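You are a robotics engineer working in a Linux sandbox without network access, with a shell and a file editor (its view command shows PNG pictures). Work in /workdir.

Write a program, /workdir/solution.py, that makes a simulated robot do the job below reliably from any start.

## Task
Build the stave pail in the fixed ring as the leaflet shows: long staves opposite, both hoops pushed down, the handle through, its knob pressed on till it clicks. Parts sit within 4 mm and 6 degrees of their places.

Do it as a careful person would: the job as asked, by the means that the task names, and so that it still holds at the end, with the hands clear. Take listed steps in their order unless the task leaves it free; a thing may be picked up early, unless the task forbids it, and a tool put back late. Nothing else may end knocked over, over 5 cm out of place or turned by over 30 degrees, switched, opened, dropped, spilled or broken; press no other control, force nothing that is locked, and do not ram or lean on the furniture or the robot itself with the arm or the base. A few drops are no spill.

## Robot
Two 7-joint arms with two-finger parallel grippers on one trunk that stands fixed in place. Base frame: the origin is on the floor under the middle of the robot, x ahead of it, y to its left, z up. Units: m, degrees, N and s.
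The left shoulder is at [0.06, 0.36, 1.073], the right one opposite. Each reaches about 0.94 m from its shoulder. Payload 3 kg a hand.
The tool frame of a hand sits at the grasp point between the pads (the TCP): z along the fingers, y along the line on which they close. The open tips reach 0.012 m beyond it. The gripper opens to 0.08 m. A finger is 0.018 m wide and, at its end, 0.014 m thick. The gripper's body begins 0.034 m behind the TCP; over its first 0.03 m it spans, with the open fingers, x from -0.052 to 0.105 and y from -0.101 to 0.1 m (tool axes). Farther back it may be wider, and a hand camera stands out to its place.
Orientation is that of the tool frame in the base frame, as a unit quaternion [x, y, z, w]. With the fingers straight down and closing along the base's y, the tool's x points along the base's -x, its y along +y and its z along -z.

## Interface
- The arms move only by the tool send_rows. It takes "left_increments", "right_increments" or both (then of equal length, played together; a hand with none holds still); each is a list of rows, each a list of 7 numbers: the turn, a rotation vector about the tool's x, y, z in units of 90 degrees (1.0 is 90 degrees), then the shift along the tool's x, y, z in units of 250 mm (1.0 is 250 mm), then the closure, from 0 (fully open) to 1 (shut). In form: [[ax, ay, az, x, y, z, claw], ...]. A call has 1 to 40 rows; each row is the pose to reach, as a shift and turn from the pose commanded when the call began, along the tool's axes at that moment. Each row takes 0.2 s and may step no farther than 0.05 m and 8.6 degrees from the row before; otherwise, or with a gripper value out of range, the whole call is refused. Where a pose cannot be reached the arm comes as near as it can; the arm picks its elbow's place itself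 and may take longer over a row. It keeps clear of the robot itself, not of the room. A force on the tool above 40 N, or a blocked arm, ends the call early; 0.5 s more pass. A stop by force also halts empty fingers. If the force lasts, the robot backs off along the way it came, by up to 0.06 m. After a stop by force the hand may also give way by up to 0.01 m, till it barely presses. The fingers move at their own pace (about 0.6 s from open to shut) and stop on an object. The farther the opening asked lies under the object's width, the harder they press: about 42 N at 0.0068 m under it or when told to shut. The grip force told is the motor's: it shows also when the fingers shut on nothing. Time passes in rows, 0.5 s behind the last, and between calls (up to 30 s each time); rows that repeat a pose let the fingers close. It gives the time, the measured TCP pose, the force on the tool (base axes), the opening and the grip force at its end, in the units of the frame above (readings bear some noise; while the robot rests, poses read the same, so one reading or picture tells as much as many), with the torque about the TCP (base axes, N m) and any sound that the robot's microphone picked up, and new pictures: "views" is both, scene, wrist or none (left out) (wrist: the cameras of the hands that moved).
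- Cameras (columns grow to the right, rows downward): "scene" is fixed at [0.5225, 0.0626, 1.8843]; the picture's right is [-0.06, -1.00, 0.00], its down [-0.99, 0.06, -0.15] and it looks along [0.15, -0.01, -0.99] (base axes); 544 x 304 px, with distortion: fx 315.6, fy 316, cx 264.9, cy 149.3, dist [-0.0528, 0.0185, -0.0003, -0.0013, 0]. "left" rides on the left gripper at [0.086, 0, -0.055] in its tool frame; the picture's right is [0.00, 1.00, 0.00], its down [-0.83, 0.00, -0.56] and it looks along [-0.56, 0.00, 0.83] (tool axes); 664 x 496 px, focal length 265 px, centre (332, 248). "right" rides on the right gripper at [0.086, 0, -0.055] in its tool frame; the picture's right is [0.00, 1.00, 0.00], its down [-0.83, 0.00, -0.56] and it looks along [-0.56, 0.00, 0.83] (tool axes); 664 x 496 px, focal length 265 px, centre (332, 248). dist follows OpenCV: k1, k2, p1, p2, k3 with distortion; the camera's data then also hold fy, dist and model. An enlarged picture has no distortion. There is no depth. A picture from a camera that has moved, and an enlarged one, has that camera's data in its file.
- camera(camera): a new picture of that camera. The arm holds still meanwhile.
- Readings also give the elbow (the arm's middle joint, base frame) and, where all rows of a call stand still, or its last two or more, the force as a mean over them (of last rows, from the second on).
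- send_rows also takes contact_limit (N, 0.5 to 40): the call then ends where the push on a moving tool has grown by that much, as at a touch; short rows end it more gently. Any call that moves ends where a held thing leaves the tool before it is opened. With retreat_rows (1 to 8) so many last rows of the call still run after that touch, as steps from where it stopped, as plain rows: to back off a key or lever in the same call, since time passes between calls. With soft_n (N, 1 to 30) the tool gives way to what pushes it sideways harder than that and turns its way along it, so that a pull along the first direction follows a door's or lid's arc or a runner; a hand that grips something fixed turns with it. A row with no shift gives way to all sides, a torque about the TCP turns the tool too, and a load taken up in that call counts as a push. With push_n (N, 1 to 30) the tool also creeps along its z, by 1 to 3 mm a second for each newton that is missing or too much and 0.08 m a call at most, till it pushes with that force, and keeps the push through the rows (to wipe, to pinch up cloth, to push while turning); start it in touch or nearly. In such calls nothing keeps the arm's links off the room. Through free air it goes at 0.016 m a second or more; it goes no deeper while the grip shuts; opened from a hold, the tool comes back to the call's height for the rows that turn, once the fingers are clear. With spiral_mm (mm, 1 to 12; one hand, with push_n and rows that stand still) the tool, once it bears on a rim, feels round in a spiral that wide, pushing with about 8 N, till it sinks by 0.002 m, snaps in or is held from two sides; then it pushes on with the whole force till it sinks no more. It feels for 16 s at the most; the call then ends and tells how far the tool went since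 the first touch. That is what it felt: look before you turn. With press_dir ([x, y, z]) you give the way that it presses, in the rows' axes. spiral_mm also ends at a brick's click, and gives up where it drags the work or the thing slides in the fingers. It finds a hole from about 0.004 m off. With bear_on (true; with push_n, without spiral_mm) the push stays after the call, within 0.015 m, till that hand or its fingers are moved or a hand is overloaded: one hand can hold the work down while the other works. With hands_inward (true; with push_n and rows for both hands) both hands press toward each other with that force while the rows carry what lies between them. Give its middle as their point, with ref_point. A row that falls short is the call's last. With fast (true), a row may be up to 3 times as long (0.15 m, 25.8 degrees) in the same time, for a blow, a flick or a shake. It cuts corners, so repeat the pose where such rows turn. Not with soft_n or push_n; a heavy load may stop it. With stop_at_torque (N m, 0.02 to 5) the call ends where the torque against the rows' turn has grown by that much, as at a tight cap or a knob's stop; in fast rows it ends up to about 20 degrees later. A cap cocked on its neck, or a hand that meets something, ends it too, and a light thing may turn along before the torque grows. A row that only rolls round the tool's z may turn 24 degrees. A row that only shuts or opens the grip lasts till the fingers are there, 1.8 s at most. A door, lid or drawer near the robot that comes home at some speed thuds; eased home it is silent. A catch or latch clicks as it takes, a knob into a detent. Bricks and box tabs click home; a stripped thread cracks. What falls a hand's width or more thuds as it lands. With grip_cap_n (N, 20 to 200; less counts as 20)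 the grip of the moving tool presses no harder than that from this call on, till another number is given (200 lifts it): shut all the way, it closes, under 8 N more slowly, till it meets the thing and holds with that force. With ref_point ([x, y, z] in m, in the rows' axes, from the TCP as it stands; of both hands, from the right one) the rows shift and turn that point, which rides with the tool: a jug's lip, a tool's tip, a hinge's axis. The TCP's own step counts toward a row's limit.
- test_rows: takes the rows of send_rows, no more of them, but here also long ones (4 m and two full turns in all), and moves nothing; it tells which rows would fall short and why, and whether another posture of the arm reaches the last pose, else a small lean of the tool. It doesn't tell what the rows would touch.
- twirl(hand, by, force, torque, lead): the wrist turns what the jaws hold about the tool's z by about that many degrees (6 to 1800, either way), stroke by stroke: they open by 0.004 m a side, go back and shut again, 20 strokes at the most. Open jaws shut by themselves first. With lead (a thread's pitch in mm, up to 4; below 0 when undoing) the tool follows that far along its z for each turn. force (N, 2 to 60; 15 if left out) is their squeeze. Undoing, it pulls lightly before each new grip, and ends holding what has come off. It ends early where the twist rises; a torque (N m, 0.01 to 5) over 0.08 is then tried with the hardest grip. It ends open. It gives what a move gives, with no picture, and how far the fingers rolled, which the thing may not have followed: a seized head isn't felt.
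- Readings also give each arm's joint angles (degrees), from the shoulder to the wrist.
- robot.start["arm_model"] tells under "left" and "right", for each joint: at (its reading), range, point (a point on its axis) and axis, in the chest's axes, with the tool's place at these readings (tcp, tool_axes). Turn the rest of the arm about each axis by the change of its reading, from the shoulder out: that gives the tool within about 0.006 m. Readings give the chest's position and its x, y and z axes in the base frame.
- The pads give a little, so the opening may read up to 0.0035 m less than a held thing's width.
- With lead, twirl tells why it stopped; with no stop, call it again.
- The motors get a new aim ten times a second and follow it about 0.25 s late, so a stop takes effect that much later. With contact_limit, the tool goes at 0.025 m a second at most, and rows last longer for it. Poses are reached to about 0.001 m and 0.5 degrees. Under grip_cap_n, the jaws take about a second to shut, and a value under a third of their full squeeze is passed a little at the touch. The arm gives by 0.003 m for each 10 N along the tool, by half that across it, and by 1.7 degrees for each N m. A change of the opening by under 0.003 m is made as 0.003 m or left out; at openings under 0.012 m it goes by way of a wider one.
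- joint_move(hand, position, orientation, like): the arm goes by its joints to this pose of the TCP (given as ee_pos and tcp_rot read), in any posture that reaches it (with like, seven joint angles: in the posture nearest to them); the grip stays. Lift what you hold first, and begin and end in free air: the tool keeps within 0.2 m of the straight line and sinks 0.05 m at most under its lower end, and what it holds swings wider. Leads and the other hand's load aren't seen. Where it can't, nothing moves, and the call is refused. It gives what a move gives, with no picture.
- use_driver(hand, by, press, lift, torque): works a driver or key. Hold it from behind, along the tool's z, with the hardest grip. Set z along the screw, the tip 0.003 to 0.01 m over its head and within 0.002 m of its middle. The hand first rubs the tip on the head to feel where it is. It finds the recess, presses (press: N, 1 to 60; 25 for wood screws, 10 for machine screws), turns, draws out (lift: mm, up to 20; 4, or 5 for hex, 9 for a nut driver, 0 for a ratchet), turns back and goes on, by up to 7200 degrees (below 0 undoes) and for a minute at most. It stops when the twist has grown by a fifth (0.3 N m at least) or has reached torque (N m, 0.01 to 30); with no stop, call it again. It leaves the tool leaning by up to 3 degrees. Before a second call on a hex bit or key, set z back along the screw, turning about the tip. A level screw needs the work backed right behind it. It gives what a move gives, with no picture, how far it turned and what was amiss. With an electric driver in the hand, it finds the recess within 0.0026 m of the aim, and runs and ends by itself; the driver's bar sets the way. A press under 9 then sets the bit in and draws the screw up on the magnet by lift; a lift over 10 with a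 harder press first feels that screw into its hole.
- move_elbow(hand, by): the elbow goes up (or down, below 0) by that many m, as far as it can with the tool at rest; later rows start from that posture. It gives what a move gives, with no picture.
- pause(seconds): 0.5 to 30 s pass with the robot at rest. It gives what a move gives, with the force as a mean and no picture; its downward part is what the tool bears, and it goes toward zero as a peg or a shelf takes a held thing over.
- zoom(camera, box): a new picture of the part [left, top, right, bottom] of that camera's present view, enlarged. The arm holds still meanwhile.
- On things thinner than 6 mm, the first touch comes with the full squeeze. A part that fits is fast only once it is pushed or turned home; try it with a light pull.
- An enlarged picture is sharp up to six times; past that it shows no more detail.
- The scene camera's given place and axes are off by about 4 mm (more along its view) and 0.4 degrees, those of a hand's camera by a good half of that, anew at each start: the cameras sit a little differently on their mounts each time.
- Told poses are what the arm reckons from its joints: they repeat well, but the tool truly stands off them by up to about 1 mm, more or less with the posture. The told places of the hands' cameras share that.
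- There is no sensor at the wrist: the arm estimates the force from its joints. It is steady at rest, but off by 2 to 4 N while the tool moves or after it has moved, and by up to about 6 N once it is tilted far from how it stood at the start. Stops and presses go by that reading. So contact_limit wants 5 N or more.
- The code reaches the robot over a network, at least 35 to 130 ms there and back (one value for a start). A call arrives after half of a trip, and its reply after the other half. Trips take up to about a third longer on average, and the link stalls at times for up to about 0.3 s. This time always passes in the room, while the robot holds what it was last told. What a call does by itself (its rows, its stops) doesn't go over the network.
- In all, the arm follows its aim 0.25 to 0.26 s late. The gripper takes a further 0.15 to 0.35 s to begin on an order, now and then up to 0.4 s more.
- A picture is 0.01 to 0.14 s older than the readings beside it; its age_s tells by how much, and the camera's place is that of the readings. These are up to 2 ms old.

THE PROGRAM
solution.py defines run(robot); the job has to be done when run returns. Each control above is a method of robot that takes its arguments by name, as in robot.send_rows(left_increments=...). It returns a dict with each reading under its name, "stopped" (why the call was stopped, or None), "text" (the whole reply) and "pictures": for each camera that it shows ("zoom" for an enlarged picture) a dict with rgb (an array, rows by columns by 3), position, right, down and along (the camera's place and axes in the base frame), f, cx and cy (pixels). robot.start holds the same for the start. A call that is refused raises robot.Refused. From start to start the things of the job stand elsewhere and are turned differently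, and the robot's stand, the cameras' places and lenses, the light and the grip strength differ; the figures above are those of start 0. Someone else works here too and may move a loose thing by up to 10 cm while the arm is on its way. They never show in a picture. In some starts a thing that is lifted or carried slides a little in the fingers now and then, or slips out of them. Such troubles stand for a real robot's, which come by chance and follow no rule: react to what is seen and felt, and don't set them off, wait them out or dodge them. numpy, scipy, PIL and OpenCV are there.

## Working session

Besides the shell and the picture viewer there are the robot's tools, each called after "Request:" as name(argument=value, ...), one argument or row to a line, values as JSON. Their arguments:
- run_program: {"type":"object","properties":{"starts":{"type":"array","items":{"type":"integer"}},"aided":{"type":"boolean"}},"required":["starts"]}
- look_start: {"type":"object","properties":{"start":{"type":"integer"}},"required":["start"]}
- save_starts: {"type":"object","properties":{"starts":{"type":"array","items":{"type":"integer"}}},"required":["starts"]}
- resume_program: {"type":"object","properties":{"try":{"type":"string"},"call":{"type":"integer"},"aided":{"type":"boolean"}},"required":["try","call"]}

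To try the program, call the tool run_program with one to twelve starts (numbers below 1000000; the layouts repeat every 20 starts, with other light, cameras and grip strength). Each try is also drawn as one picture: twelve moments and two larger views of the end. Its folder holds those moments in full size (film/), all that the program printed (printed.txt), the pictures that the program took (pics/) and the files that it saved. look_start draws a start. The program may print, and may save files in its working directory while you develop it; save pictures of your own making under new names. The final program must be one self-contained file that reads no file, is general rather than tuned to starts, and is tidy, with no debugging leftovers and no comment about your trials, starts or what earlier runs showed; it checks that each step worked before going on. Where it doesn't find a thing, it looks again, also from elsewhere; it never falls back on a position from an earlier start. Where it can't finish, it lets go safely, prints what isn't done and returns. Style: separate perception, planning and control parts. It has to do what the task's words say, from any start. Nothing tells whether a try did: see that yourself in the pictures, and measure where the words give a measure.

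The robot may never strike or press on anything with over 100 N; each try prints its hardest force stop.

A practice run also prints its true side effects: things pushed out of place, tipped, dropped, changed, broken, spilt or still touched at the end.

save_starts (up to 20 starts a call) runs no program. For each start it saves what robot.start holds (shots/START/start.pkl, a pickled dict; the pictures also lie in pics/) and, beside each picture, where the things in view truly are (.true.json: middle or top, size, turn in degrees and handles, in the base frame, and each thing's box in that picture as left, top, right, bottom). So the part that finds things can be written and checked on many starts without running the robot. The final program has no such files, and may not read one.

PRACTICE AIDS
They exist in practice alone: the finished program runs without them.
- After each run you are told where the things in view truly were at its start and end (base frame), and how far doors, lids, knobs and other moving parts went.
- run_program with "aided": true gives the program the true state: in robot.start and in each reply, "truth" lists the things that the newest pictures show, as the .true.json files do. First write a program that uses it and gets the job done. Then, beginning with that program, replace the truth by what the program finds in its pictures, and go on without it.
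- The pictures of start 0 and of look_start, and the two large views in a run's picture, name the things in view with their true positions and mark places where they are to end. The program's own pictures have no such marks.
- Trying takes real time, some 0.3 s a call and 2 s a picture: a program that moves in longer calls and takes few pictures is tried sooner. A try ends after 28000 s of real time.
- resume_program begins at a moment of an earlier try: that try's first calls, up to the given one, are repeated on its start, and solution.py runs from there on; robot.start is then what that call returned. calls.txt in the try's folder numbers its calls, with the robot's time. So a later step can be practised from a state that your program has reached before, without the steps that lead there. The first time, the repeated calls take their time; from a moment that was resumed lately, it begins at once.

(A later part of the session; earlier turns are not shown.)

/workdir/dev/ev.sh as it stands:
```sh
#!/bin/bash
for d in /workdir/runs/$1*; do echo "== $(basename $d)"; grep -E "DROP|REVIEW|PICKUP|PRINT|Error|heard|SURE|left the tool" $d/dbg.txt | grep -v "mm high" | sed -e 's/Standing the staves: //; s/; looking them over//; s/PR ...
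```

Request:
run_program(
  starts=[87,88,89,90,91,92],
  aided=true,
)

```text
start 87: the program ran to its end; ended at 2878 s after 1516 calls; force stops 0; side effects: none; picture: runs/069_start87/film.png
truly, at the start (base frame, m): long stave middle [0.854, -0.263, 0.843], turned -180.0 degrees; short stave middle [0.785, -0.18, 0.81], turned -180.0 degrees; short stave middle [0.785, -0.097, 0.81], turned -180.0 degrees; short stave middle [0.717, -0.263, 0.81], turned -180.0 degrees; short stave middle [0.717, -0.18, 0.81], turned -180.0 degrees; long stave middle [0.854, -0.097, 0.843], turned -180.0 degrees; short stave middle [0.717, -0.097, 0.81], turned -180.0 degrees; short stave middle [0.649, -0.263, 0.81], turned -180.0 degrees; short stave middle [0.649, -0.18, 0.81], turned -180.0 degrees; short stave middle [0.649, -0.097, 0.81], turned -180.0 degrees; broad hoop middle [0.895, 0.337, 0.749], turned -84.0 degrees; narrow hoop middle [0.693, 0.359, 0.746], turned -90.0 degrees; pail handle middle [0.644, 0.134, 0.758], turned 0.0 degrees; handle knob middle [0.63, 0.007, 0.75], turned 25.0 degrees; pail bottom middle [0.81, 0.1, 0.761], turned -90.0 degrees
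truly, at the end (base frame, m): long stave middle [0.81, 0.028, 0.85], turned -90.0 degrees; short stave middle [0.741, 0.077, 0.817], turned -162.0 degrees; short stave middle [0.74, 0.122, 0.817], turned 162.0 degrees; short stave middle [0.768, 0.16, 0.818], turned 126.0 degrees; short stave middle [0.767, 0.04, 0.817], turned -125.0 degrees; long stave middle [0.811, 0.172, 0.85], turned 88.0 degrees; short stave middle [0.881, 0.121, 0.818], turned 17.0 degrees; short stave middle [0.855, 0.158, 0.817], turned 54.0 degrees; short stave middle [0.88, 0.076, 0.817], turned -19.0 degrees; short stave middle [0.853, 0.04, 0.817], turned -54.0 degrees; broad hoop middle [0.895, 0.337, 0.749], turned -84.0 degrees; narrow hoop middle [0.693, 0.359, 0.746], turned -90.0 degrees; pail handle middle [0.644, 0.134, 0.758], turned 0.0 degrees; handle knob middle [0.63, 0.007, 0.75], turned 25.0 degrees

start 88: the program ran to its end; ended at 3423 s after 1971 calls; force stops 0; side effects: none; picture: runs/069_start88/film.png
truly, at the start (base frame, m): long stave middle [0.854, -0.263, 0.843], turned -180.0 degrees; short stave middle [0.785, -0.18, 0.81], turned -180.0 degrees; short stave middle [0.785, -0.097, 0.81], turned -180.0 degrees; short stave middle [0.717, -0.263, 0.81], turned -180.0 degrees; short stave middle [0.717, -0.18, 0.81], turned -180.0 degrees; long stave middle [0.854, -0.097, 0.843], turned -180.0 degrees; short stave middle [0.717, -0.097, 0.81], turned -180.0 degrees; short stave middle [0.649, -0.263, 0.81], turned -180.0 degrees; short stave middle [0.649, -0.18, 0.81], turned -180.0 degrees; short stave middle [0.649, -0.097, 0.81], turned -180.0 degrees; broad hoop middle [0.889, 0.381, 0.749], turned -88.0 degrees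; narrow hoop middle [0.671, 0.354, 0.746], turned -94.0 degrees; pail handle middle [0.644, 0.134, 0.758], turned 0.0 degrees; handle knob middle [0.659, -0.018, 0.75], turned 5.0 degrees; pail bottom middle [0.81, 0.1, 0.761], turned -90.0 degrees
truly, at the end (base frame, m): long stave middle [0.811, 0.027, 0.85], turned -90.0 degrees; short stave middle [0.74, 0.077, 0.817], turned -162.0 degrees; short stave middle [0.767, 0.16, 0.817], turned 126.0 degrees; short stave middle [0.768, 0.04, 0.817], turned -126.0 degrees; short stave middle [0.853, 0.16, 0.817], turned 54.0 degrees; long stave middle [0.81, 0.172, 0.85], turned 90.0 degrees; short stave middle [0.853, 0.04, 0.817], turned -55.0 degrees; short stave middle [0.74, 0.124, 0.817], turned 162.0 degrees; short stave middle [0.88, 0.122, 0.817], turned 18.0 degrees; short stave middle [0.88, 0.077, 0.817], turned -19.0 degrees; broad hoop middle [0.889, 0.381, 0.749], turned -88.0 degrees; narrow hoop middle [0.671, 0.354, 0.746], turned -94.0 degrees; pail handle middle [0.644, 0.144, 0.758], turned 180.0 degrees; handle knob middle [0.659, -0.02, 0.75], turned 5.0 degrees

start 89: the program ran to its end; ended at 3966 s after 2178 calls; force stops 0; side effects: none; picture: runs/069_start89/film.png
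truly, at the start (base frame, m): long stave middle [0.854, -0.263, 0.843], turned -180.0 degrees; short stave middle [0.785, -0.18, 0.81], turned -180.0 degrees; short stave middle [0.785, -0.097, 0.81], turned -180.0 degrees; short stave middle [0.717, -0.263, 0.81], turned -180.0 degrees; short stave middle [0.717, -0.18, 0.81], turned -180.0 degrees; long stave middle [0.854, -0.097, 0.843], turned -180.0 degrees; short stave middle [0.717, -0.097, 0.81], turned -180.0 degrees; short stave middle [0.649, -0.263, 0.81], turned -180.0 degrees; short stave middle [0.649, -0.18, 0.81], turned -180.0 degrees; short stave middle [0.649, -0.097, 0.81], turned -180.0 degrees; broad hoop middle [0.918, 0.333, 0.749], turned -102.0 degrees; narrow hoop middle [0.693, 0.497, 0.746], turned -110.0 degrees; pail handle middle [0.644, 0.134, 0.758], turned 0.0 degrees; handle knob middle [0.63, -0.021, 0.75], turned 0.0 degrees; pail bottom middle [0.81, 0.1, 0.761], turned -90.0 degrees
truly, at the end (base frame, m): long stave middle [0.81, 0.028, 0.85], turned -89.0 degrees; short stave middle [0.74, 0.122, 0.817], turned 162.0 degrees; short stave middle [0.74, 0.076, 0.817], turned -162.0 degrees; short stave middle [0.767, 0.16, 0.817], turned 126.0 degrees; short stave middle [0.767, 0.04, 0.818], turned -125.0 degrees; long stave middle [0.81, 0.172, 0.85], turned 90.0 degrees; short stave middle [0.88, 0.078, 0.818], turned -18.0 degrees; short stave middle [0.88, 0.123, 0.817], turned 18.0 degrees; short stave middle [0.853, 0.16, 0.817], turned 54.0 degrees; short stave middle [0.854, 0.041, 0.818], turned -55.0 degrees; broad hoop middle [0.918, 0.333, 0.749], turned -102.0 degrees; narrow hoop middle [0.693, 0.497, 0.746], turned -110.0 degrees; pail handle middle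 [0.651, 0.125, 0.762], turned -15.0 degrees; handle knob middle [0.63, -0.021, 0.75], turned 0.0 degrees

start 90: the program ran to its end; ended at 2877 s after 1585 calls; force stops 0; side effects: none; picture: runs/069_start90/film.png
truly, at the start (base frame, m): long stave middle [0.854, -0.263, 0.843], turned -180.0 degrees; short stave middle [0.785, -0.18, 0.81], turned -180.0 degrees; short stave middle [0.785, -0.097, 0.81], turned -180.0 degrees; short stave middle [0.717, -0.263, 0.81], turned -180.0 degrees; short stave middle [0.717, -0.18, 0.81], turned -180.0 degrees; long stave middle [0.854, -0.097, 0.843], turned -180.0 degrees; short stave middle [0.717, -0.097, 0.81], turned -180.0 degrees; short stave middle [0.649, -0.263, 0.81], turned -180.0 degrees; short stave middle [0.649, -0.18, 0.81], turned -180.0 degrees; short stave middle [0.649, -0.097, 0.81], turned -180.0 degrees; broad hoop middle [0.883, 0.32, 0.749], turned -90.0 degrees; narrow hoop middle [0.686, 0.448, 0.746], turned -84.0 degrees; pail handle middle [0.644, 0.134, 0.758], turned 0.0 degrees; handle knob middle [0.641, -0.015, 0.75], turned -2.0 degrees; pail bottom middle [0.81, 0.1, 0.761], turned -90.0 degrees
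truly, at the end (base frame, m): long stave middle [0.811, 0.028, 0.85], turned -89.0 degrees; short stave middle [0.74, 0.123, 0.817], turned 162.0 degrees; short stave middle [0.768, 0.04, 0.817], turned -126.0 degrees; short stave middle [0.854, 0.158, 0.817], turned 53.0 degrees; short stave middle [0.74, 0.076, 0.817], turned -162.0 degrees; long stave middle [0.811, 0.172, 0.85], turned 89.0 degrees; short stave middle [0.768, 0.16, 0.817], turned 126.0 degrees; short stave middle [0.88, 0.122, 0.817], turned 17.0 degrees; short stave middle [0.88, 0.077, 0.817], turned -19.0 degrees; short stave middle [0.854, 0.04, 0.817], turned -54.0 degrees; broad hoop middle [0.883, 0.32, 0.749], turned -90.0 degrees; narrow hoop middle [0.686, 0.448, 0.746], turned -84.0 degrees; pail handle middle [0.644, 0.134, 0.758], turned 0.0 degrees; handle knob middle [0.641, -0.015, 0.75], turned -2.0 degrees

start 91: the program ran to its end; ended at 2619 s after 1475 calls; force stops 0; side effects: none; picture: runs/069_start91/film.png
truly, at the start (base frame, m): long stave middle [0.854, -0.263, 0.843], turned -180.0 degrees; short stave middle [0.785, -0.18, 0.81], turned -180.0 degrees; short stave middle [0.785, -0.097, 0.81], turned -180.0 degrees; short stave middle [0.717, -0.263, 0.81], turned -180.0 degrees; short stave middle [0.717, -0.18, 0.81], turned -180.0 degrees; long stave middle [0.854, -0.097, 0.843], turned -180.0 degrees; short stave middle [0.717, -0.097, 0.81], turned -180.0 degrees; short stave middle [0.649, -0.263, 0.81], turned -180.0 degrees; short stave middle [0.649, -0.18, 0.81], turned -180.0 degrees; short stave middle [0.649, -0.097, 0.81], turned -180.0 degrees; broad hoop middle [0.875, 0.31, 0.749], turned -92.0 degrees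; narrow hoop middle [0.686, 0.383, 0.746], turned -88.0 degrees; pail handle middle [0.644, 0.134, 0.758], turned 0.0 degrees; handle knob middle [0.726, -0.018, 0.75], turned 6.0 degrees; pail bottom middle [0.81, 0.1, 0.761], turned -90.0 degrees
truly, at the end (base frame, m): long stave middle [0.993, -0.145, 0.749], turned -128.0 degrees; short stave middle [0.741, 0.077, 0.817], turned -162.0 degrees; short stave middle [0.767, 0.16, 0.818], turned 126.0 degrees; short stave middle [0.741, 0.124, 0.817], turned 162.0 degrees; short stave middle [0.768, 0.04, 0.817], turned -125.0 degrees; long stave middle [0.81, 0.173, 0.85], turned 90.0 degrees; short stave middle [0.854, 0.041, 0.817], turned -54.0 degrees; short stave middle [0.853, 0.16, 0.817], turned 54.0 degrees; short stave middle [0.88, 0.123, 0.817], turned 19.0 degrees; short stave middle [0.881, 0.078, 0.817], turned -18.0 degrees; broad hoop middle [0.875, 0.31, 0.749], turned -92.0 degrees; narrow hoop middle [0.686, 0.383, 0.746], turned -88.0 degrees; pail handle middle [0.644, 0.134, 0.758], turned 0.0 degrees; handle knob middle [0.727, -0.018, 0.75], turned 6.0 degrees
GAVE UP 1 no further stave gets into the ring

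start 92: the program ran to its end; ended at 5548 s after 3083 calls; force stops 0; side effects: none; picture: runs/069_start92/film.png
truly, at the start (base frame, m): long stave middle [0.854, -0.263, 0.843], turned -180.0 degrees; short stave middle [0.785, -0.18, 0.81], turned -180.0 degrees; short stave middle [0.785, -0.097, 0.81], turned -180.0 degrees; short stave middle [0.717, -0.263, 0.81], turned -180.0 degrees; short stave middle [0.717, -0.18, 0.81], turned -180.0 degrees; long stave middle [0.854, -0.097, 0.843], turned -180.0 degrees; short stave middle [0.717, -0.097, 0.81], turned -180.0 degrees; short stave middle [0.649, -0.263, 0.81], turned -180.0 degrees; short stave middle [0.649, -0.18, 0.81], turned -180.0 degrees; short stave middle [0.649, -0.097, 0.81], turned -180.0 degrees; broad hoop middle [0.895, 0.377, 0.749], turned -80.0 degrees; narrow hoop middle [0.683, 0.435, 0.746], turned -88.0 degrees; pail handle middle [0.644, 0.134, 0.758], turned 0.0 degrees; handle knob middle [0.636, 0.015, 0.75], turned 14.0 degrees; pail bottom middle [0.81, 0.1, 0.761], turned -90.0 degrees
truly, at the end (base frame, m): long stave middle [0.989, 0.218, 0.746], turned 106.0 degrees; short stave middle [0.784, -0.183, 0.81], turned -177.0 degrees; short stave middle [0.775, -0.097, 0.811], turned -180.0 degrees; short stave middle [0.649, -0.099, 0.81], turned -179.0 degrees; short stave middle [0.765, 0.041, 0.817], turned -127.0 degrees; long stave middle [0.808, 0.028, 0.85], turned -92.0 degrees; short stave middle [0.851, 0.038, 0.817], turned -56.0 degrees; short stave middle [0.853, 0.16, 0.817], turned 56.0 degrees; short stave middle [0.937, 0.132, 0.769], turned -161.0 degrees; short stave middle [0.879, 0.074, 0.817], turned -21.0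 degrees; broad hoop middle [0.895, 0.377, 0.749], turned -80.0 degrees; narrow hoop middle [0.683, 0.435, 0.746], turned -88.0 degrees; pail handle middle [0.644, 0.134, 0.758], turned 0.0 degrees; handle knob middle [0.636, 0.015, 0.75], turned 14.0 degrees
GAVE UP 1 no further stave gets into the ring
```

```bash
cd /workdir; sed -i 's/ | grep -v -E "dropped|A stave has fallen|slipped out"/ | grep -v -E "dropped|A stave has fallen|slipped out|heard"/' dev/ev.sh; for n in 87 88 89 90; do dev/ev.sh 069_start$n 150; done
```

```text
== 069_start87
[152] A stave leans; setting it upright
[260] DROP carry SHORT_STAVE [777.1 84.1 918.3]
[329] SURE S [776.2 143.7 776.4] 0.81 ~ [ 0.4 -0.4 -0.2] tilt 84/83.8
[329] REVIEW racked 6 seated 3 missing 0 0 157
[349] A stave leans; setting it upright
[374] PICKUP [776.2 143.7 776.4] out [ 0.7 -0.8 9.9] up [-6.4 7.6 1.1] ('left', (1.1), 'edge', ([ 68.9, 0. , 118.4]), ([ 4.3, -5.1, -7.5]), 0.072) 4
[467] REVIEW racked 7 seated 3 missing 0 0 79
[641] DROP lift SHORT_STAVE [784.2 -96.1 870.2]
[705] SURE S [791.2 -46.1 792. ] 0.86 ~ [ 0.4 -0.2 0.4] tilt 78/77.6
[705] REVIEW racked 2 seated 7 missing 0 0 142
[710] PICKUP [791.2 -46.1 792. ] out [-9.1 -0.6 4. ] up [0.3 9.8 2.2] ('right', (2.9), 'face', ([71.8, 20.8, 76. ]), ([-1.1, 6.6, -7.4]), 0.0316) 23
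[720] DROP carry SHORT_STAVE [792.7 -45.6 955.7]
[786] SURE S [646.1 107.6 765. ] 0.26 ~ [-120.8 66.5 -51.6] tilt 0/90.2
[786] REVIEW racked 2 seated 7 missing 0 1 209
[859] a stave is lost or lies where no hand can take it
[906] REVIEW racked 0 seated 9 missing 0 1 144
[911] a stave is lost or lies where no hand can take it
[974] SURE S [776.6 -49.8 790.4] 0.41 ~ [ 3.8 -0.9 3.8] tilt 85/82.8
[974] REVIEW racked 0 seated 9 missing 0 1 182
[979] a stave is lost or lies where no hand can take it
[1043] SURE S [771.3 -63.7 803. ] 0.29 ~ [ -1.6 -14.8 16.4] tilt 85/70.8
[1058] SURE S [ 772.6 -225.7 775. ] 0.34 ~ [ -0.2 -176.8 -11.6] tilt 85/68.9
[1076] SURE S [644.5 109.6 769.2] 0.23 ~ [-96.4 32.5 -47.4] tilt 0/96.2
[1076] REVIEW racked 0 seated 9 missing 0 1 344
[1086] a stave is lost or lies where no hand can take it
[1149] SURE S [777.1 -37.5 788.6] 0.33 ~ [ 4.2 11.4 2. ] tilt 85/92.4
[1169] SURE S [643.3 107.1 763.3] 0.31 ~ [-97.5 30. -53.3] tilt 0/90.4
[1169] REVIEW racked 0 seated 9 missing 0 1 356
[1179] a stave is lost or lies where no hand can take it
[1241] SURE S [766.7 -67.5 807.8] 0.38 ~ [ -6.2 -18.6 21.2] tilt 85/63.5
[1241] REVIEW racked 0 seated 9 missing 0 1 199
[1251] a stave is lost or lies where no hand can take it
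[1296] REVIEW racked 0 seated 9 missing 0 1 182
[1301] a stave is lost or lies where no hand can take it
[1365] SURE S [772.5 -49.1 787.4] 0.89 ~ [-0.4 -0.2 0.8] tilt 85/85.0
[1365] REVIEW racked 0 seated 9 missing 0 0 160
[1370] PICKUP [772.5 -49.1 787.4] out [-9.5 -0.7 -2.9] up [-1. 9.9 0.9] ('right', (0.4), 'face', ([72.8, 20.7, 57. ]), ([ 2.6, 3.7, -8.9]), 0.028) 15
[1481] REVIEW racked 1 seated 9 missing 0 0 64
== 069_start88
[336] DROP carry SHORT_STAVE [780.6 249. 873.7]
[402] SURE S [689.7 189.9 760.3] 0.84 ~ [ 0. -0.1 0.1] tilt 75/75.1
[402] REVIEW racked 4 seated 5 missing 0 0 138
[411] PICKUP [689.7 189.9 760.3] out [2.8 0.4 9.6] up [-8.1 -5.3 2.6] ('left', (0.3), 'edge', ([72.8, 0. , 79.4]), ([ 1.6, 2.3, -9.6]), 0.072) 6
[423] the fingers met something
[490] SURE S [694.9 194.2 759.9] 0.83 ~ [ 0.3 0.1 -0.3] tilt 72/72.1
[490] REVIEW racked 4 seated 5 missing 0 0 165
[499] PICKUP [694.9 194.2 759.9] out [2.4 1.9 9.5] up [-7.8 -5.4 3.1] ('left', (0.4), 'edge', ([72.7, 0. , 82.4]), ([ 4.2, 2.8, -8.7]), 0.072) 8
[510] the fingers met something
[576] SURE S [698. 196.2 759.3] 0.87 ~ [0.3 0.2 0.1] tilt 73/72.7
[576] REVIEW racked 4 seated 5 missing 0 0 160
[582] PICKUP [698. 196.2 759.3] out [2.4 1.7 9.5] up [-7.8 -5.5 3. ] ('left', (0.7), 'edge', ([71.4, 0. , 95.6]), ([ 0.6, 0.3, -10. ]), 0.072) 6
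[593] the fingers met something
[659] SURE S [698.4 196.9 759.1] 0.85 ~ [ 0.8 -0.2 -0.2] tilt 73/72.8
[659] REVIEW racked 4 seated 5 missing 0 0 129
[727] PICKUP [698.4 196.9 759.1] out [2.4 1.7 9.6] up [-7.9 -5.4 2.9] ('left', (0.7), 'edge', ([72., 0., 99.]), ([ 3.1, 2.1, -9.3]), 0.072) 14
[734] the fingers met something
[803] SURE S [698.4 197.1 758.9] 0.86 ~ [ 0.7 0.1 -0.4] tilt 73/73.1
[803] REVIEW racked 3 seated 6 missing 0 0 167
[812] PICKUP [698.4 197.1 758.9] out [2.4 1.7 9.6] up [-7.9 -5.4 2.9] ('left', (1.0), 'edge', ([ 72.5, 0. , 113.8]), ([ 0.6, 0.4, -10. ]), 0.072) 8
[837] DROP carry SHORT_STAVE [676.9 61.5 848.9]
[906] SURE S [677. 51.2 753.7] 0.85 ~ [0.3 0.2 0.5] tilt 95/94.9
[906] REVIEW racked 3 seated 6 missing 0 0 146
[915] PICKUP [677. 51.2 753.7] out [-4.4 1.4 -8.9] up [-1.5 -9.9 -0.8] ('left', (9.5), 'face', ([ 73. , -21.1, 54. ]), ([ 3.5, 3.8, -8.6]), 0.04) 9
[927] the fingers met something
[995] SURE S [676.9 51.2 753. ] 0.90 ~ [ 0.3 0.1 -0.2] tilt 95/94.7
[995] REVIEW racked 3 seated 6 missing 0 0 186
[1004] PICKUP [676.9 51.2 753. ] out [-4.4 1.4 -8.9] up [-1.5 -9.9 -0.8] ('left', (9.5), 'face', ([ 72. , -20.8, 72. ]), ([ 3.5, 3.7, -8.6]), 0.04) 10
[1016] the fingers met something
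[1083] SURE S [676.9 51.2 753.4] 0.88 ~ [0.3 0.1 0.1] tilt 95/94.8
[1083] REVIEW racked 3 seated 6 missing 0 0 157
[1119] PICKUP [676.9 51.2 753.4] out [-4.4 1.4 -8.9] up [-1.5 -9.9 -0.8] ('left', (9.5), 'face', ([ 72. , -20.8, 72. ]), ([ 3.5, 3.7, -8.6]), 0.04) 24
[1134] the right arm fell short
[1170] there is no free way for the hand
[1205] there is no free way for the hand
[1320] SURE S [685. 55.6 751.6] 0.83 ~ [ 0.4 -0.5 0.4] tilt 95/94.7
[1320] REVIEW racked 2 seated 7 missing 0 0 204
[1329] PICKUP [685. 55.6 751.6] out [-3.8 0.6 -9.2] up [ 0.3 -10. -0.8] ('right', (10.0), 'face', ([ 74.7, -21.3, 21. ]), ([ 4.6, -1.4, -8.8]), 0.04) 
[1337] the fingers met something
[1405] SURE S [685. 55.7 751.5] 0.84 ~ [ 0.4 -0.4 0.2] tilt 95/94.8
[1405] REVIEW racked 2 seated 7 missing 0 0 176
[1446] PICKUP [685. 55.7 751.5] out [-3.8 0.7 -9.2] up [ 0.3 -10. -0.8] ('right', (10.0), 'face', ([ 74.7, -21.3, 21. ]), ([ 4.6, -1.4, -8.8]), 0.04) 
[1453] the fingers met something
[1521] SURE S [685. 55.6 751.5] 0.84 ~ [ 0.4 -0.4 0.2] tilt 95/94.8
[1521] REVIEW racked 1 seated 8 missing 0 0 213
[1530] PICKUP [685. 55.6 751.5] out [-3.7 0.7 -9.2] up [ 0.3 -10. -0.8] ('right', (13.7), 'face', ([ 73.8, -21. , 39. ]), ([ 4.6, -1.4, -8.8]), 0.0344
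[1538] the fingers met something
[1607] SURE S [685. 55.7 751.7] 0.83 ~ [ 0.3 -0.4 0.5] tilt 95/94.8
[1607] REVIEW racked 1 seated 8 missing 0 0 149
[1616] PICKUP [685. 55.7 751.7] out [-3.8 0.7 -9.2] up [ 0.3 -10. -0.8] ('right', (13.7), 'face', ([ 73.8, -21. , 39. ]), ([ 4.6, -1.4, -8.8]), 0.0344
[1623] the fingers met something
[1689] SURE S [685. 55.6 751.4] 0.83 ~ [ 0.4 -0.4 0.2] tilt 95/94.8
[1689] REVIEW racked 1 seated 8 missing 0 0 128
[1698] PICKUP [685. 55.6 751.4] out [-3.7 0.7 -9.3] up [ 0.3 -10. -0.8] ('left', (14.0), 'face', ([ 74.8, -21.3, 19. ]), ([ 4.4, 2.5, -8.6]), 0.0344) 
[1709] the fingers met something
[1714] there is no free way for the hand
[1783] SURE S [684.8 55.6 751.9] 0.80 ~ [ 0.2 -0.4 0.6] tilt 95/94.9
[1783] REVIEW racked 1 seated 8 missing 0 0 132
[1827] PICKUP [684.8 55.6 751.9] out [-3.8 0.7 -9.2] up [ 0.3 -10. -0.9] ('right', (21.3), 'face', ([ 71. , -24.9, 91.7]), ([ 4.6, -1.4, -8.8]), 0.034
[1935] REVIEW racked 1 seated 9 missing 0 0 59
== 069_start89
[233] its tongue does not find the groove
[313] SURE L [811.2 72.6 841.8] 0.49 ~ [ 1.8 4.5 -2.8] tilt 26/31.6
[313] REVIEW racked 8 seated 1 missing 0 0 162
[323] PICKUP [811.2 72.6 841.8] out [ 0.4 8.5 -5.2] up [-0.4 5.2 8.5] ('right', (0.3), 'edge', ([ 64.2, 0. , 110.4]), ([ 0.5, 6.9, -7.2]), 0.072) 5
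[452] SURE L [896.7 -66.4 770.6] 0.80 ~ [ 0.3 0.6 -0.9] tilt 110/110.0
[452] REVIEW racked 8 seated 1 missing 0 0 180
[452] PICKUP [896.7 -66.4 770.6] out [-3.4 -0.4 -9.4] up [ 9.3 1. -3.4] None 6
[466] DROP carry SHORT_STAVE [784. 16.7 865.7]
[533] SURE L [896.6 -66.5 770.9] 0.80 ~ [ 0.2 0.4 -0.7] tilt 110/110.1
[553] SURE S [742.6 90.8 778.3] 0.87 ~ [ 0.2 -0.2 -0.2] tilt 85/84.7
[553] REVIEW racked 7 seated 1 missing 0 0 241
[562] PICKUP [896.6 -66.5 770.9] out [-3.4 -0.4 -9.4] up [ 9.3 1. -3.4] None 4
[562] PICKUP [742.6 90.8 778.3] out [ 1.2 -0.4 9.9] up [-4.9 8.6 0.9] ('left', (7.6), 'edge', ([ 77.1, 0. , 117.4]), ([ 3. , -4.6, -8.3]), 0.073635013
[576] the right arm fell short
[649] SURE L [896.7 -66.5 770.6] 0.80 ~ [ 0.3 0.5 -0.9] tilt 110/110.0
[669] SURE S [745. 91.6 777.3] 0.87 ~ [-0.3 -0.4 -0.2] tilt 85/84.5
[669] REVIEW racked 7 seated 1 missing 0 0 233
[678] PICKUP [896.7 -66.5 770.6] out [-3.4 -0.4 -9.4] up [ 9.3 1. -3.4] None 10
[678] PICKUP [745. 91.6 777.3] out [ 0.8 -0.6 9.9] up [-5.4 8.4 1. ] ('left', (5.3), 'edge', ([ 79.2, 0. , 102. ]), ([ 4.1, -6.7, -6.2]), 0.072) 16
[784] SURE L [896.6 -66.4 770.7] 0.81 ~ [ 0.2 0.6 -0.9] tilt 110/109.9
[784] REVIEW racked 8 seated 1 missing 0 0 174
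[784] PICKUP [896.6 -66.4 770.7] out [-3.4 -0.4 -9.4] up [ 9.3 1. -3.4] None 4
[819] PICKUP [896.6 -66.4 770.7] out [-3.4 -0.4 -9.4] up [ 9.3 1. -3.4] None 4
[829] DROP carry SHORT_STAVE [691.5 3.4 925.9]
[891] SURE L [896.5 -66.5 770.6] 0.76 ~ [ 0.1 0.4 -1. ] tilt 110/109.9
[911] SURE S [607.3 54.7 747.4] 0.91 ~ [-0.1 -0.3 -0.2] tilt 87/86.6
[911] REVIEW racked 6 seated 2 missing 0 0 221
[953] PICKUP [896.5 -66.5 770.6] out [-3.4 -0.3 -9.4] up [ 9.4 1. -3.4] None 4
[953] PICKUP [607.3 54.7 747.4] out [ 0.2 -0.6 10. ] up [-4. 9.1 0.6] ('right', (9.2), 'edge', ([84.2, 0. , 60.2]), ([ 1.3, -2.7, -9.5]), 0.072) 15
[962] the fingers met something
[1026] SURE L [896.7 -66.7 771.8] 0.51 ~ [0.4 0.2 0.3] tilt 110/101.4
[1046] SURE S [607.3 54.7 747.1] 0.92 ~ [-0.1 -0.3 -0.4] tilt 87/86.8
[1046] REVIEW racked 5 seated 3 missing 0 0 230
[1056] PICKUP [896.7 -66.7 771.8] out [ 2. -0.1 9.8] up [ 9.8 1. -2. ] None 10
[1056] PICKUP [607.3 54.7 747.1] out [ 0.1 -0.5 10. ] up [-4. 9.1 0.6] ('left', (9.2), 'edge', ([84.8, 0. , 63.6]), ([ 2.4, -5.3, -8.1]), 0.072) 25
[1067] the fingers met something
[1131] SURE L [896.6 -66.7 771. ] 0.77 ~ [ 0.3 0.2 -0.5] tilt 110/110.2
[1150] SURE S [607.2 54.7 746.9] 0.91 ~ [-0.2 -0.4 -0.6] tilt 87/86.8
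[1150] REVIEW racked 5 seated 3 missing 0 0 293
[1159] PICKUP [896.6 -66.7 771. ] out [-3.4 -0.3 -9.4] up [ 9.3 1. -3.4] None 10
[1159] PICKUP [607.2 54.7 746.9] out [ 0.1 -0.6 10. ] up [-4. 9.1 0.6] ('right', (9.4), 'edge', ([83.3, 0. , 78.2]), ([ 1.4, -2.7, -9.5]), 0.072) 10
[1167] the fingers met something
[1232] SURE L [896.6 -66.5 770.8] 0.79 ~ [ 0.2 0.5 -0.7] tilt 110/110.1
[1251] SURE S [607.2 54.7 747.3] 0.90 ~ [-0.2 -0.3 -0.2] tilt 87/86.8
[1251] REVIEW racked 5 seated 3 missing 0 0 255
[1261] PICKUP [896.6 -66.5 770.8] out [-3.4 -0.4 -9.4] up [ 9.3 1. -3.4] None 7
[1261] PICKUP [607.2 54.7 747.3] out [ 0.2 -0.5 10. ] up [-4. 9.1 0.6] ('right', (9.4), 'edge', ([83.8, 0. , 80. ]), ([ 1.9, -4.1, -8.9]), 0.072) 13
[1268] the fingers met something
[1331] SURE L [896.7 -66.6 771.8] 0.49 ~ [0.4 0.3 0.3] tilt 110/101.5
[1351] SURE S [607.2 54.7 747.1] 0.89 ~ [-0.2 -0.4 -0.5] tilt 87/86.7
[1351] REVIEW racked 5 seated 3 missing 0 0 302
[1398] DROP lift SHORT_STAVE [647.9 -97.4 871.5]
[1462] SURE L [896.7 -66.8 771.1] 0.80 ~ [ 0.3 0.2 -0.5] tilt 110/110.2
[1481] SURE S [607.2 54.6 747.2] 0.93 ~ [-0.2 -0.4 -0.4] tilt 87/86.8
[1481] REVIEW racked 5 seated 3 missing 0 0 200
[1524] PICKUP [896.7 -66.8 771.1] out [-3.4 -0.4 -9.4] up [ 9.3 1. -3.4] None 4
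[1524] PICKUP [607.2 54.6 747.2] out [ 0.1 -0.6 10. ] up [-4. 9.1 0.6] ('left', (9.5), 'edge', ([83.7, 0. , 83. ]), ([ 2.9, -6.4, -7.1]), 0.072) 8
[1531] the fingers met something
[1595] SURE L [896.6 -66.7 771.2] 0.79 ~ [ 0.2 0.3 -0.3] tilt 110/110.2
[1614] SURE S [607.3 54.7 747. ] 0.93 ~ [-0. -0.3 -0.5] tilt 87/86.8
[1614] REVIEW racked 4 seated 4 missing 0 0 190
[1624] PICKUP [896.6 -66.7 771.2] out [-3.4 -0.4 -9.4] up [ 9.3 1. -3.5] None 5
[1624] PICKUP [607.3 54.7 747. ] out [ 0.1 -0.6 10. ] up [-4. 9.1 0.6] ('right', (9.5), 'edge', ([85.1, 0. , 42.2]), ([ 1.3, -2.7, -9.5]), 0.072) 8
[1647] the right arm fell short
[1718] SURE L [896.6 -66.7 770.9] 0.80 ~ [ 0.3 0.3 -0.7] tilt 110/110.2
[1738] SURE S [602.7 51.3 747.2] 0.92 ~ [ 0.3 -0.7 -0.3] tilt 87/86.8
[1738] REVIEW racked 4 seated 4 missing 0 0 180
[1748] PICKUP [896.6 -66.7 770.9] out [-3.4 -0.3 -9.4] up [ 9.3 1. -3.4] None 4
[1748] PICKUP [602.7 51.3 747.2] out [ 0.1 -0.6 10. ] up [-4. 9.2 0.6] ('right', (10.0), 'edge', ([ 79.5, 0. , 114.2]), ([ 1.3, -2.8, -9.5]), 0.072) 8
[1758] the left arm fell short
[1843] SURE L [896.7 -66.9 771.3] 0.79 ~ [ 0.4 0.1 -0.2] tilt 110/110.2
[1843] REVIEW racked 5 seated 4 missing 0 0 147
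[1848] PICKUP [896.7 -66.9 771.3] out [-3.4 -0.4 -9.4] up [ 9.3 1. -3.5] None 5
[1874] PICKUP [896.7 -66.9 771.3] out [-3.4 -0.4 -9.4] up [ 9.3 1. -3.5] None 5
[1906] PICKUP [896.7 -66.9 771.3] out [-3.4 -0.4 -9.4] up [ 9.3 1. -3.5] None 4
[1938] PICKUP [896.7 -66.9 771.3] out [-3.4 -0.4 -9.4] up [ 9.3 1. -3.5] None 5
[1968] PICKUP [896.7 -66.9 771.3] out [-3.4 -0.4 -9.4] up [ 9.3 1. -3.5] None 5
[1997] PICKUP [896.7 -66.9 771.3] out [-3.4 -0.4 -9.4] up [ 9.3 1. -3.5] ('right', (8.2), 'edge', ([64.7, 0. , 69. ]), ([ 4.5, 1.5, -8.8]), 0.07379999
[2100] REVIEW racked 2 seated 8 missing 0 0 62
== 069_start90
[207] DROP lift SHORT_STAVE [648.2 -95.9 871.2]
[255] REVIEW racked 8 seated 2 missing 0 0 73
[331] DROP lift SHORT_STAVE [716.9 -97.1 871.9]
[376] REVIEW racked 5 seated 4 missing 0 1 100
[454] DROP lift SHORT_STAVE [ 710.1 -181.1 872. ]
[522] SURE S [646.2 106.3 767. ] 0.28 ~ [-206.9 66.3 -50.7] tilt 0/88.6
[541] SURE S [ 716.9 -213.7 797.8] 0.78 ~ [-0.2 0.3 -0.9] tilt 48/48.2
[541] REVIEW racked 3 seated 5 missing 0 1 227
[546] PICKUP [ 716.9 -213.7 797.8] out [-7.1 0.2 7.1] up [ 6.6 -3.4 6.7] ('right', (3.6), 'face', ([ 69.5, -1. , 121.1]), ([-4.5, 5.6, -6.9]), 0.0316)
[548] the right arm fell short
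[609] SURE S [ 716.8 -214. 798.1] 0.78 ~ [-0.4 -0. -0.6] tilt 48/48.1
[624] SURE S [ 718.5 -158. 781.8] 0.77 ~ [-0.7 -0. 0.1] tilt 93/91.8
[624] REVIEW racked 3 seated 5 missing 0 0 156
[629] PICKUP [ 716.8 -214. 798.1] out [-7.1 0.2 7.1] up [ 6.6 -3.4 6.7] ('right', (3.6), 'face', ([ 69.5, -1. , 121.1]), ([-4.5, 5.6, -6.9]), 0.0316) 
[631] the right arm fell short
[699] SURE S [787.4 133. 758.7] 0.54 ~ [-91.8 9. -59. ] tilt 0/88.9
[719] SURE S [ 716.7 -214.2 798.2] 0.78 ~ [-0.5 -0.2 -0.4] tilt 48/48.2
[719] REVIEW racked 3 seated 5 missing 0 0 230
[724] PICKUP [787.4 133. 758.7] out [-0.8 -0.3 10. ] up [ 5.9 -8.1 0.2] None 8
[724] PICKUP [ 716.7 -214.2 798.2] out [-7.1 0.1 7.1] up [ 6.6 -3.4 6.7] ('right', (7.6), 'face', ([ 69.5, -1. , 121.1]), ([-4.6, 5.6, -6.9]), 0.0316)
[726] the right arm fell short
[788] SURE S [ 716.9 -213.9 798.2] 0.80 ~ [-0.2 0.1 -0.5] tilt 48/48.0
[788] REVIEW racked 3 seated 5 missing 0 1 166
[853] PICKUP [ 716.9 -213.9 798.2] out [-7.1 0.2 7.1] up [ 6.6 -3.4 6.7] ('right', (0.0), 'edge', ([73.8, 0. , 63. ]), ([ 1.4, 2. , -9.7]), 0.072) 5
[864] the fingers met something
[926] SURE S [ 716.7 -213.9 798.1] 0.80 ~ [-0.4 0.1 -0.5] tilt 48/48.1
[926] REVIEW racked 2 seated 6 missing 0 1 204
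[931] PICKUP [ 716.7 -213.9 798.1] out [-7.1 0.1 7.1] up [ 6.6 -3.4 6.7] ('right', (0.0), 'edge', ([73.8, 0. , 63. ]), ([ 1.3, 2.1, -9.7]), 0.072) 6
[939] the fingers met something
[1004] SURE S [ 716.7 -214.1 798.3] 0.81 ~ [-0.5 -0.1 -0.4] tilt 48/47.9
[1019] SURE S [ 718.4 -158. 782. ] 0.79 ~ [-0.8 -0. 0.3] tilt 93/91.9
[1019] REVIEW racked 2 seated 6 missing 0 0 207
[1024] PICKUP [ 716.7 -214.1 798.3] out [-7.1 0.2 7. ] up [ 6.6 -3.4 6.7] ('right', (0.4), 'edge', ([76.7, 0. , 82.6]), ([-0.1, 2.4, -9.7]), 0.072) 13
[1122] SURE S [ 718.8 -158. 781.3] 0.75 ~ [-0.4 0. -0.4] tilt 93/92.2
[1122] REVIEW racked 3 seated 6 missing 0 0 185
[1122] PICKUP [ 718.8 -158. 781.3] out [-8.7 0.6 4.8] up [ -0.9 -10. -0.4] ('left', (13.0), 'face', ([75.8, -0.7, -0.7]), ([ 2.2, -5.3, -8.2]), 0.0387
[1135] the fingers did not close on it
[1197] SURE S [ 718.6 -157.7 781.9] 0.71 ~ [-0.6 0.3 0.2] tilt 93/92.2
[1197] REVIEW racked 3 seated 6 missing 0 0 205
[1202] PICKUP [ 718.6 -157.7 781.9] out [-8.8 0.6 4.8] up [ -0.9 -10. -0.4] ('left', (12.9), 'face', ([75.8, -0.7, -0.7]), ([ 2.2, -5.3, -8.2]), 0.038
[1215] the fingers did not close on it
[1284] SURE S [786.3 132.8 757.2] 0.49 ~ [-66.9 -25.2 -60.4] tilt 0/92.5
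[1284] REVIEW racked 3 seated 6 missing 0 0 205
[1323] PICKUP [786.3 132.8 757.2] out [ 0.4 -0.2 10. ] up [ 5.8 -8.1 -0.4] None 5
[1354] PICKUP [786.3 132.8 757.2] out [ 0.4 -0.2 10. ] up [ 5.8 -8.1 -0.4] None 17
[1354] a stave is lost or lies where no hand can take it
[1415] SURE S [ 717.9 -157.2 781.4] 0.71 ~ [-0.3 -0.2 -0.2] tilt 93/92.5
[1415] REVIEW racked 1 seated 8 missing 0 0 189
[1420] PICKUP [ 717.9 -157.2 781.4] out [-8.9 0.6 4.5] up [-0.9 -9.9 -0.4] ('right', (3.4), 'face', ([ 70.1, -20.2, 108. ]), ([-1.7, 5.5, -8.1]), 0.03
[1524] REVIEW racked 2 seated 8 missing 0 0 78
```

```bash
cd /workdir; dev/ev.sh 069_start91 150 | head -24; dev/ev.sh 069_start92 150 | head -70
```

```text
== 069_start91
[155] DROP carry LONG_STAVE [ 845. -191.1 902.8]
[220] SURE L [ 992.9 -146. 748.3] 0.74 ~ [ 0.2 -0.5 -0.4] tilt 86/86.1
[220] REVIEW racked 8 seated 1 missing 0 0 150
[225] PICKUP [ 992.9 -146. 748.3] out [-0.4 -0.5 10. ] up [6.1 7.9 0.7] None 3
[256] PICKUP [ 992.9 -146. 748.3] out [-0.4 -0.5 10. ] up [6.1 7.9 0.7] None 1
[285] PICKUP [ 992.9 -146. 748.3] out [-0.4 -0.5 10. ] up [6.1 7.9 0.7] None 1
[319] PICKUP [ 992.9 -146. 748.3] out [-0.4 -0.5 10. ] up [6.1 7.9 0.7] None 1
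[350] PICKUP [ 992.9 -146. 748.3] out [-0.4 -0.5 10. ] up [6.1 7.9 0.7] None 1
[385] PICKUP [ 992.9 -146. 748.3] out [-0.4 -0.5 10. ] up [6.1 7.9 0.7] None 1
[399] DROP carry SHORT_STAVE [738.1 -61.9 865.4]
[464] SURE L [ 992.8 -146. 747.9] 0.76 ~ [ 0.2 -0.5 -0.7] tilt 86/86.0
[481] SURE S [764.8 -3.8 776.3] 0.73 ~ [ 0.2 -0.3 -0.3] tilt 79/78.9
[481] REVIEW racked 3 seated 5 missing 0 0 203
[486] PICKUP [ 992.8 -146. 747.9] out [-0.5 -0.5 10. ] up [6.1 7.9 0.7] None 1
[486] PICKUP [764.8 -3.8 776.3] out [-0.8 -1.9 9.8] up [0.6 9.8 1.9] ('left', (0.4), 'edge', ([78.1, 0. , 41.8]), ([ 0.5, -1.8, -9.8]), 0.072) 20
[592] SURE L [ 992.9 -145.9 748.2] 0.74 ~ [ 0.2 -0.4 -0.5] tilt 86/86.0
[592] REVIEW racked 4 seated 5 missing 0 0 163
[592] PICKUP [ 992.9 -145.9 748.2] out [-0.4 -0.5 10. ] up [6.1 7.9 0.7] None 1
[624] PICKUP [ 992.9 -145.9 748.2] out [-0.4 -0.5 10. ] up [6.1 7.9 0.7] None 1
[659] PICKUP [ 992.9 -145.9 748.2] out [-0.4 -0.5 10. ] up [6.1 7.9 0.7] None 1
[685] PICKUP [ 992.9 -145.9 748.2] out [-0.4 -0.5 10. ] up [6.1 7.9 0.7] None 2
[712] PICKUP [ 992.9 -145.9 748.2] out [-0.4 -0.5 10. ] up [6.1 7.9 0.7] None 2
[712] a stave is lost or lies where no hand can take it
== 069_start92
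[152] a stave does not stand in the groove
[220] SURE L [809. 78.9 775.8] 0.80 ~ [ 0.1 -0.7 0.7] tilt 86/85.9
[220] REVIEW racked 9 seated 0 missing 0 0 187
[229] PICKUP [809. 78.9 775.8] out [-0. 0.7 10. ] up [ -0. -10. 0.7] ('left', (4.7), 'edge', ([ 78. , 0. , 100.3]), ([ 0., -6., -8.]), 0.072) 7
[347] REVIEW racked 10 seated 0 missing 0 0 70
[406] a stave does not stand in the groove
[471] SURE L [809. 84.9 775.9] 0.82 ~ [ 0. -0.6 0.8] tilt 86/85.8
[471] REVIEW racked 9 seated 0 missing 0 0 193
[480] PICKUP [809. 84.9 775.9] out [-0. 0.7 10. ] up [ -0. -10. 0.7] ('left', (4.7), 'edge', ([ 77. , 0. , 103.6]), ([-0. , -3.3, -9.4]), 0.072) 13
[493] DROP lift LONG_STAVE [808.4 84.8 836. ]
[562] SURE L [809.1 85.8 775.3] 0.74 ~ [0.1 0.2 0.2] tilt 86/85.6
[562] REVIEW racked 9 seated 0 missing 0 0 203
[572] PICKUP [809.1 85.8 775.3] out [-0.1 0.8 10. ] up [ -0. -10. 0.8] ('left', (4.9), 'edge', ([78.1, 0. , 78.2]), ([ 0.1, -0.2, -10. ]), 0.072) 5
[678] REVIEW racked 10 seated 0 missing 0 0 85
[717] DROP lift LONG_STAVE [861.5 -73.4 900.7]
[777] SURE L [ 780.6 -136. 822.2] 0.77 ~ [0.6 0.5 0.1] tilt 58/57.8
[777] REVIEW racked 9 seated 0 missing 0 0 168
[782] PICKUP [ 780.6 -136. 822.2] out [-5.7 1.3 -8.1] up [-8.1 -2.4 5.3] ('right', (0.9), 'edge', ([ 62.1, 0. , 141.1]), ([-1.9, 2.1, -9.6]), 0.072) 6
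[804] DROP carry LONG_STAVE [739. -7.2 907.6]
[872] SURE L [773.8 70.7 774.2] 0.76 ~ [-0.2 0.1 0.1] tilt 96/95.7
[872] REVIEW racked 9 seated 0 missing 0 0 184
[993] PICKUP [773.8 70.7 774.2] out [ 0.5 -1. -9.9] up [-0. 10. -1.] ('left', (3.9), 'edge', ([77.9, 0. , 18.1]), ([ 2.5, 1.1, -9.6]), 0.0756) 19
[1001] the fingers did not close on it
[1068] SURE L [763.5 73.6 773.7] 0.76 ~ [-0.4 0.1 0.7] tilt 96/95.5
[1068] REVIEW racked 7 seated 2 missing 0 0 180
[1077] PICKUP [763.5 73.6 773.7] out [ 0.5 -1. -9.9] up [ 0.8 9.9 -1. ] ('left', (3.9), 'edge', ([77.9, 0. , 18.1]), ([ 2.7, 0.9, -9.6]), 0.0756) 29
[1209] REVIEW racked 8 seated 2 missing 0 0 97
[1381] as it is held, there is no way down to the stave's place
[1464] SURE L [809.7 140.5 844.8] 0.46 ~ [ 0.8 -1. -0.3] tilt 20/27.6
[1464] REVIEW racked 5 seated 4 missing 1 0 322
[1485] A stave leans; setting it upright
[1531] The bottom has shifted; dragging it back
[1550] The bottom has shifted; dragging it back
[1565] The bottom has shifted; dragging it back
[1608] A stave leans; setting it upright
[1635] a stave does not stand in the groove
[1698] SURE L [978.2 197.3 751. ] 0.78 ~ [ 0.3 -0.2 -0.1] tilt 91/91.0
[1698] REVIEW racked 3 seated 5 missing 0 1 160
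[1707] PICKUP [978.2 197.3 751. ] out [-2.1 -0.5 -9.8] up [ 3.2 -9.5 -0.2] None 2
[1733] PICKUP [978.2 197.3 751. ] out [-2.1 -0.5 -9.8] up [ 3.2 -9.5 -0.2] None 1
[1784] its tongue does not find the groove
[1868] SURE L [988.4 215.8 750.1] 0.81 ~ [ 0.4 0.3 -0. ] tilt 91/91.5
[1868] REVIEW racked 3 seated 5 missing 0 1 146
[1878] PICKUP [988.4 215.8 750.1] out [-2. -0.1 -9.8] up [ 1.6 -9.9 -0.3] None 2
[1888] the fingers met something
[1958] SURE L [997. 187.9 762.6] 0.29 ~ [ 9. -27.6 12.6] tilt 91/98.4
[1975] SURE L [988.2 216. 750.1] 0.81 ~ [0.3 0.4 0. ] tilt 91/91.5
[1975] REVIEW racked 3 seated 5 missing 0 1 264
[1984] PICKUP [988.2 216. 750.1] out [-2. -0.1 -9.8] up [ 1.6 -9.9 -0.3] None 2
[2035] its tongue does not find the groove
[2116] SURE L [993.9 222.6 749.7] 0.79 ~ [ 0.9 0. -0.3] tilt 91/91.1
[2129] SURE S [642.4 115.9 759.1] 0.28 ~ [-121.6 75.4 -57. ] tilt 0/89.3
[2129] REVIEW racked 3 seated 5 missing 0 1 184
[2138] PICKUP [993.9 222.6 749.7] out [-1.2 0.1 -9.9] up [ 1. -9.9 -0.2] None 2
[2190] its tongue does not find the groove
[2242] REVIEW racked 3 seated 5 missing 1 1 95
[2325] its tongue does not find the groove
[2410] SURE S [808.3 141.6 756.5] 0.61 ~ [-42.7 -19. -59.6] tilt 0/94.3
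[2410] REVIEW racked 3 seated 5 missing 1 0 139
[2471] its tongue does not find the groove
[2530] REVIEW racked 3 seated 5 missing 1 1 102
[2573] the left arm fell short
[2641] SURE S [808.8 141.3 756.1] 0.63 ~ [-42.1 -18.2 -60. ] tilt 0/93.8
[2641] REVIEW racked 3 seated 5 missing 1 0 154
[2703] its tongue does not find the groove
[2783] SURE S [ 656.1 -193.1 771.9] 0.24 ~ [ 8.1 -94.6 -37.1] tilt 0/96.7
[2783] REVIEW racked 3 seated 5 missing 1 1 195
[2798] the left arm fell short
[2864] SURE L [942.7 188.4 805.9] 0.22 ~ [-45.3 -29.1 60.8] tilt 94/136.0
```

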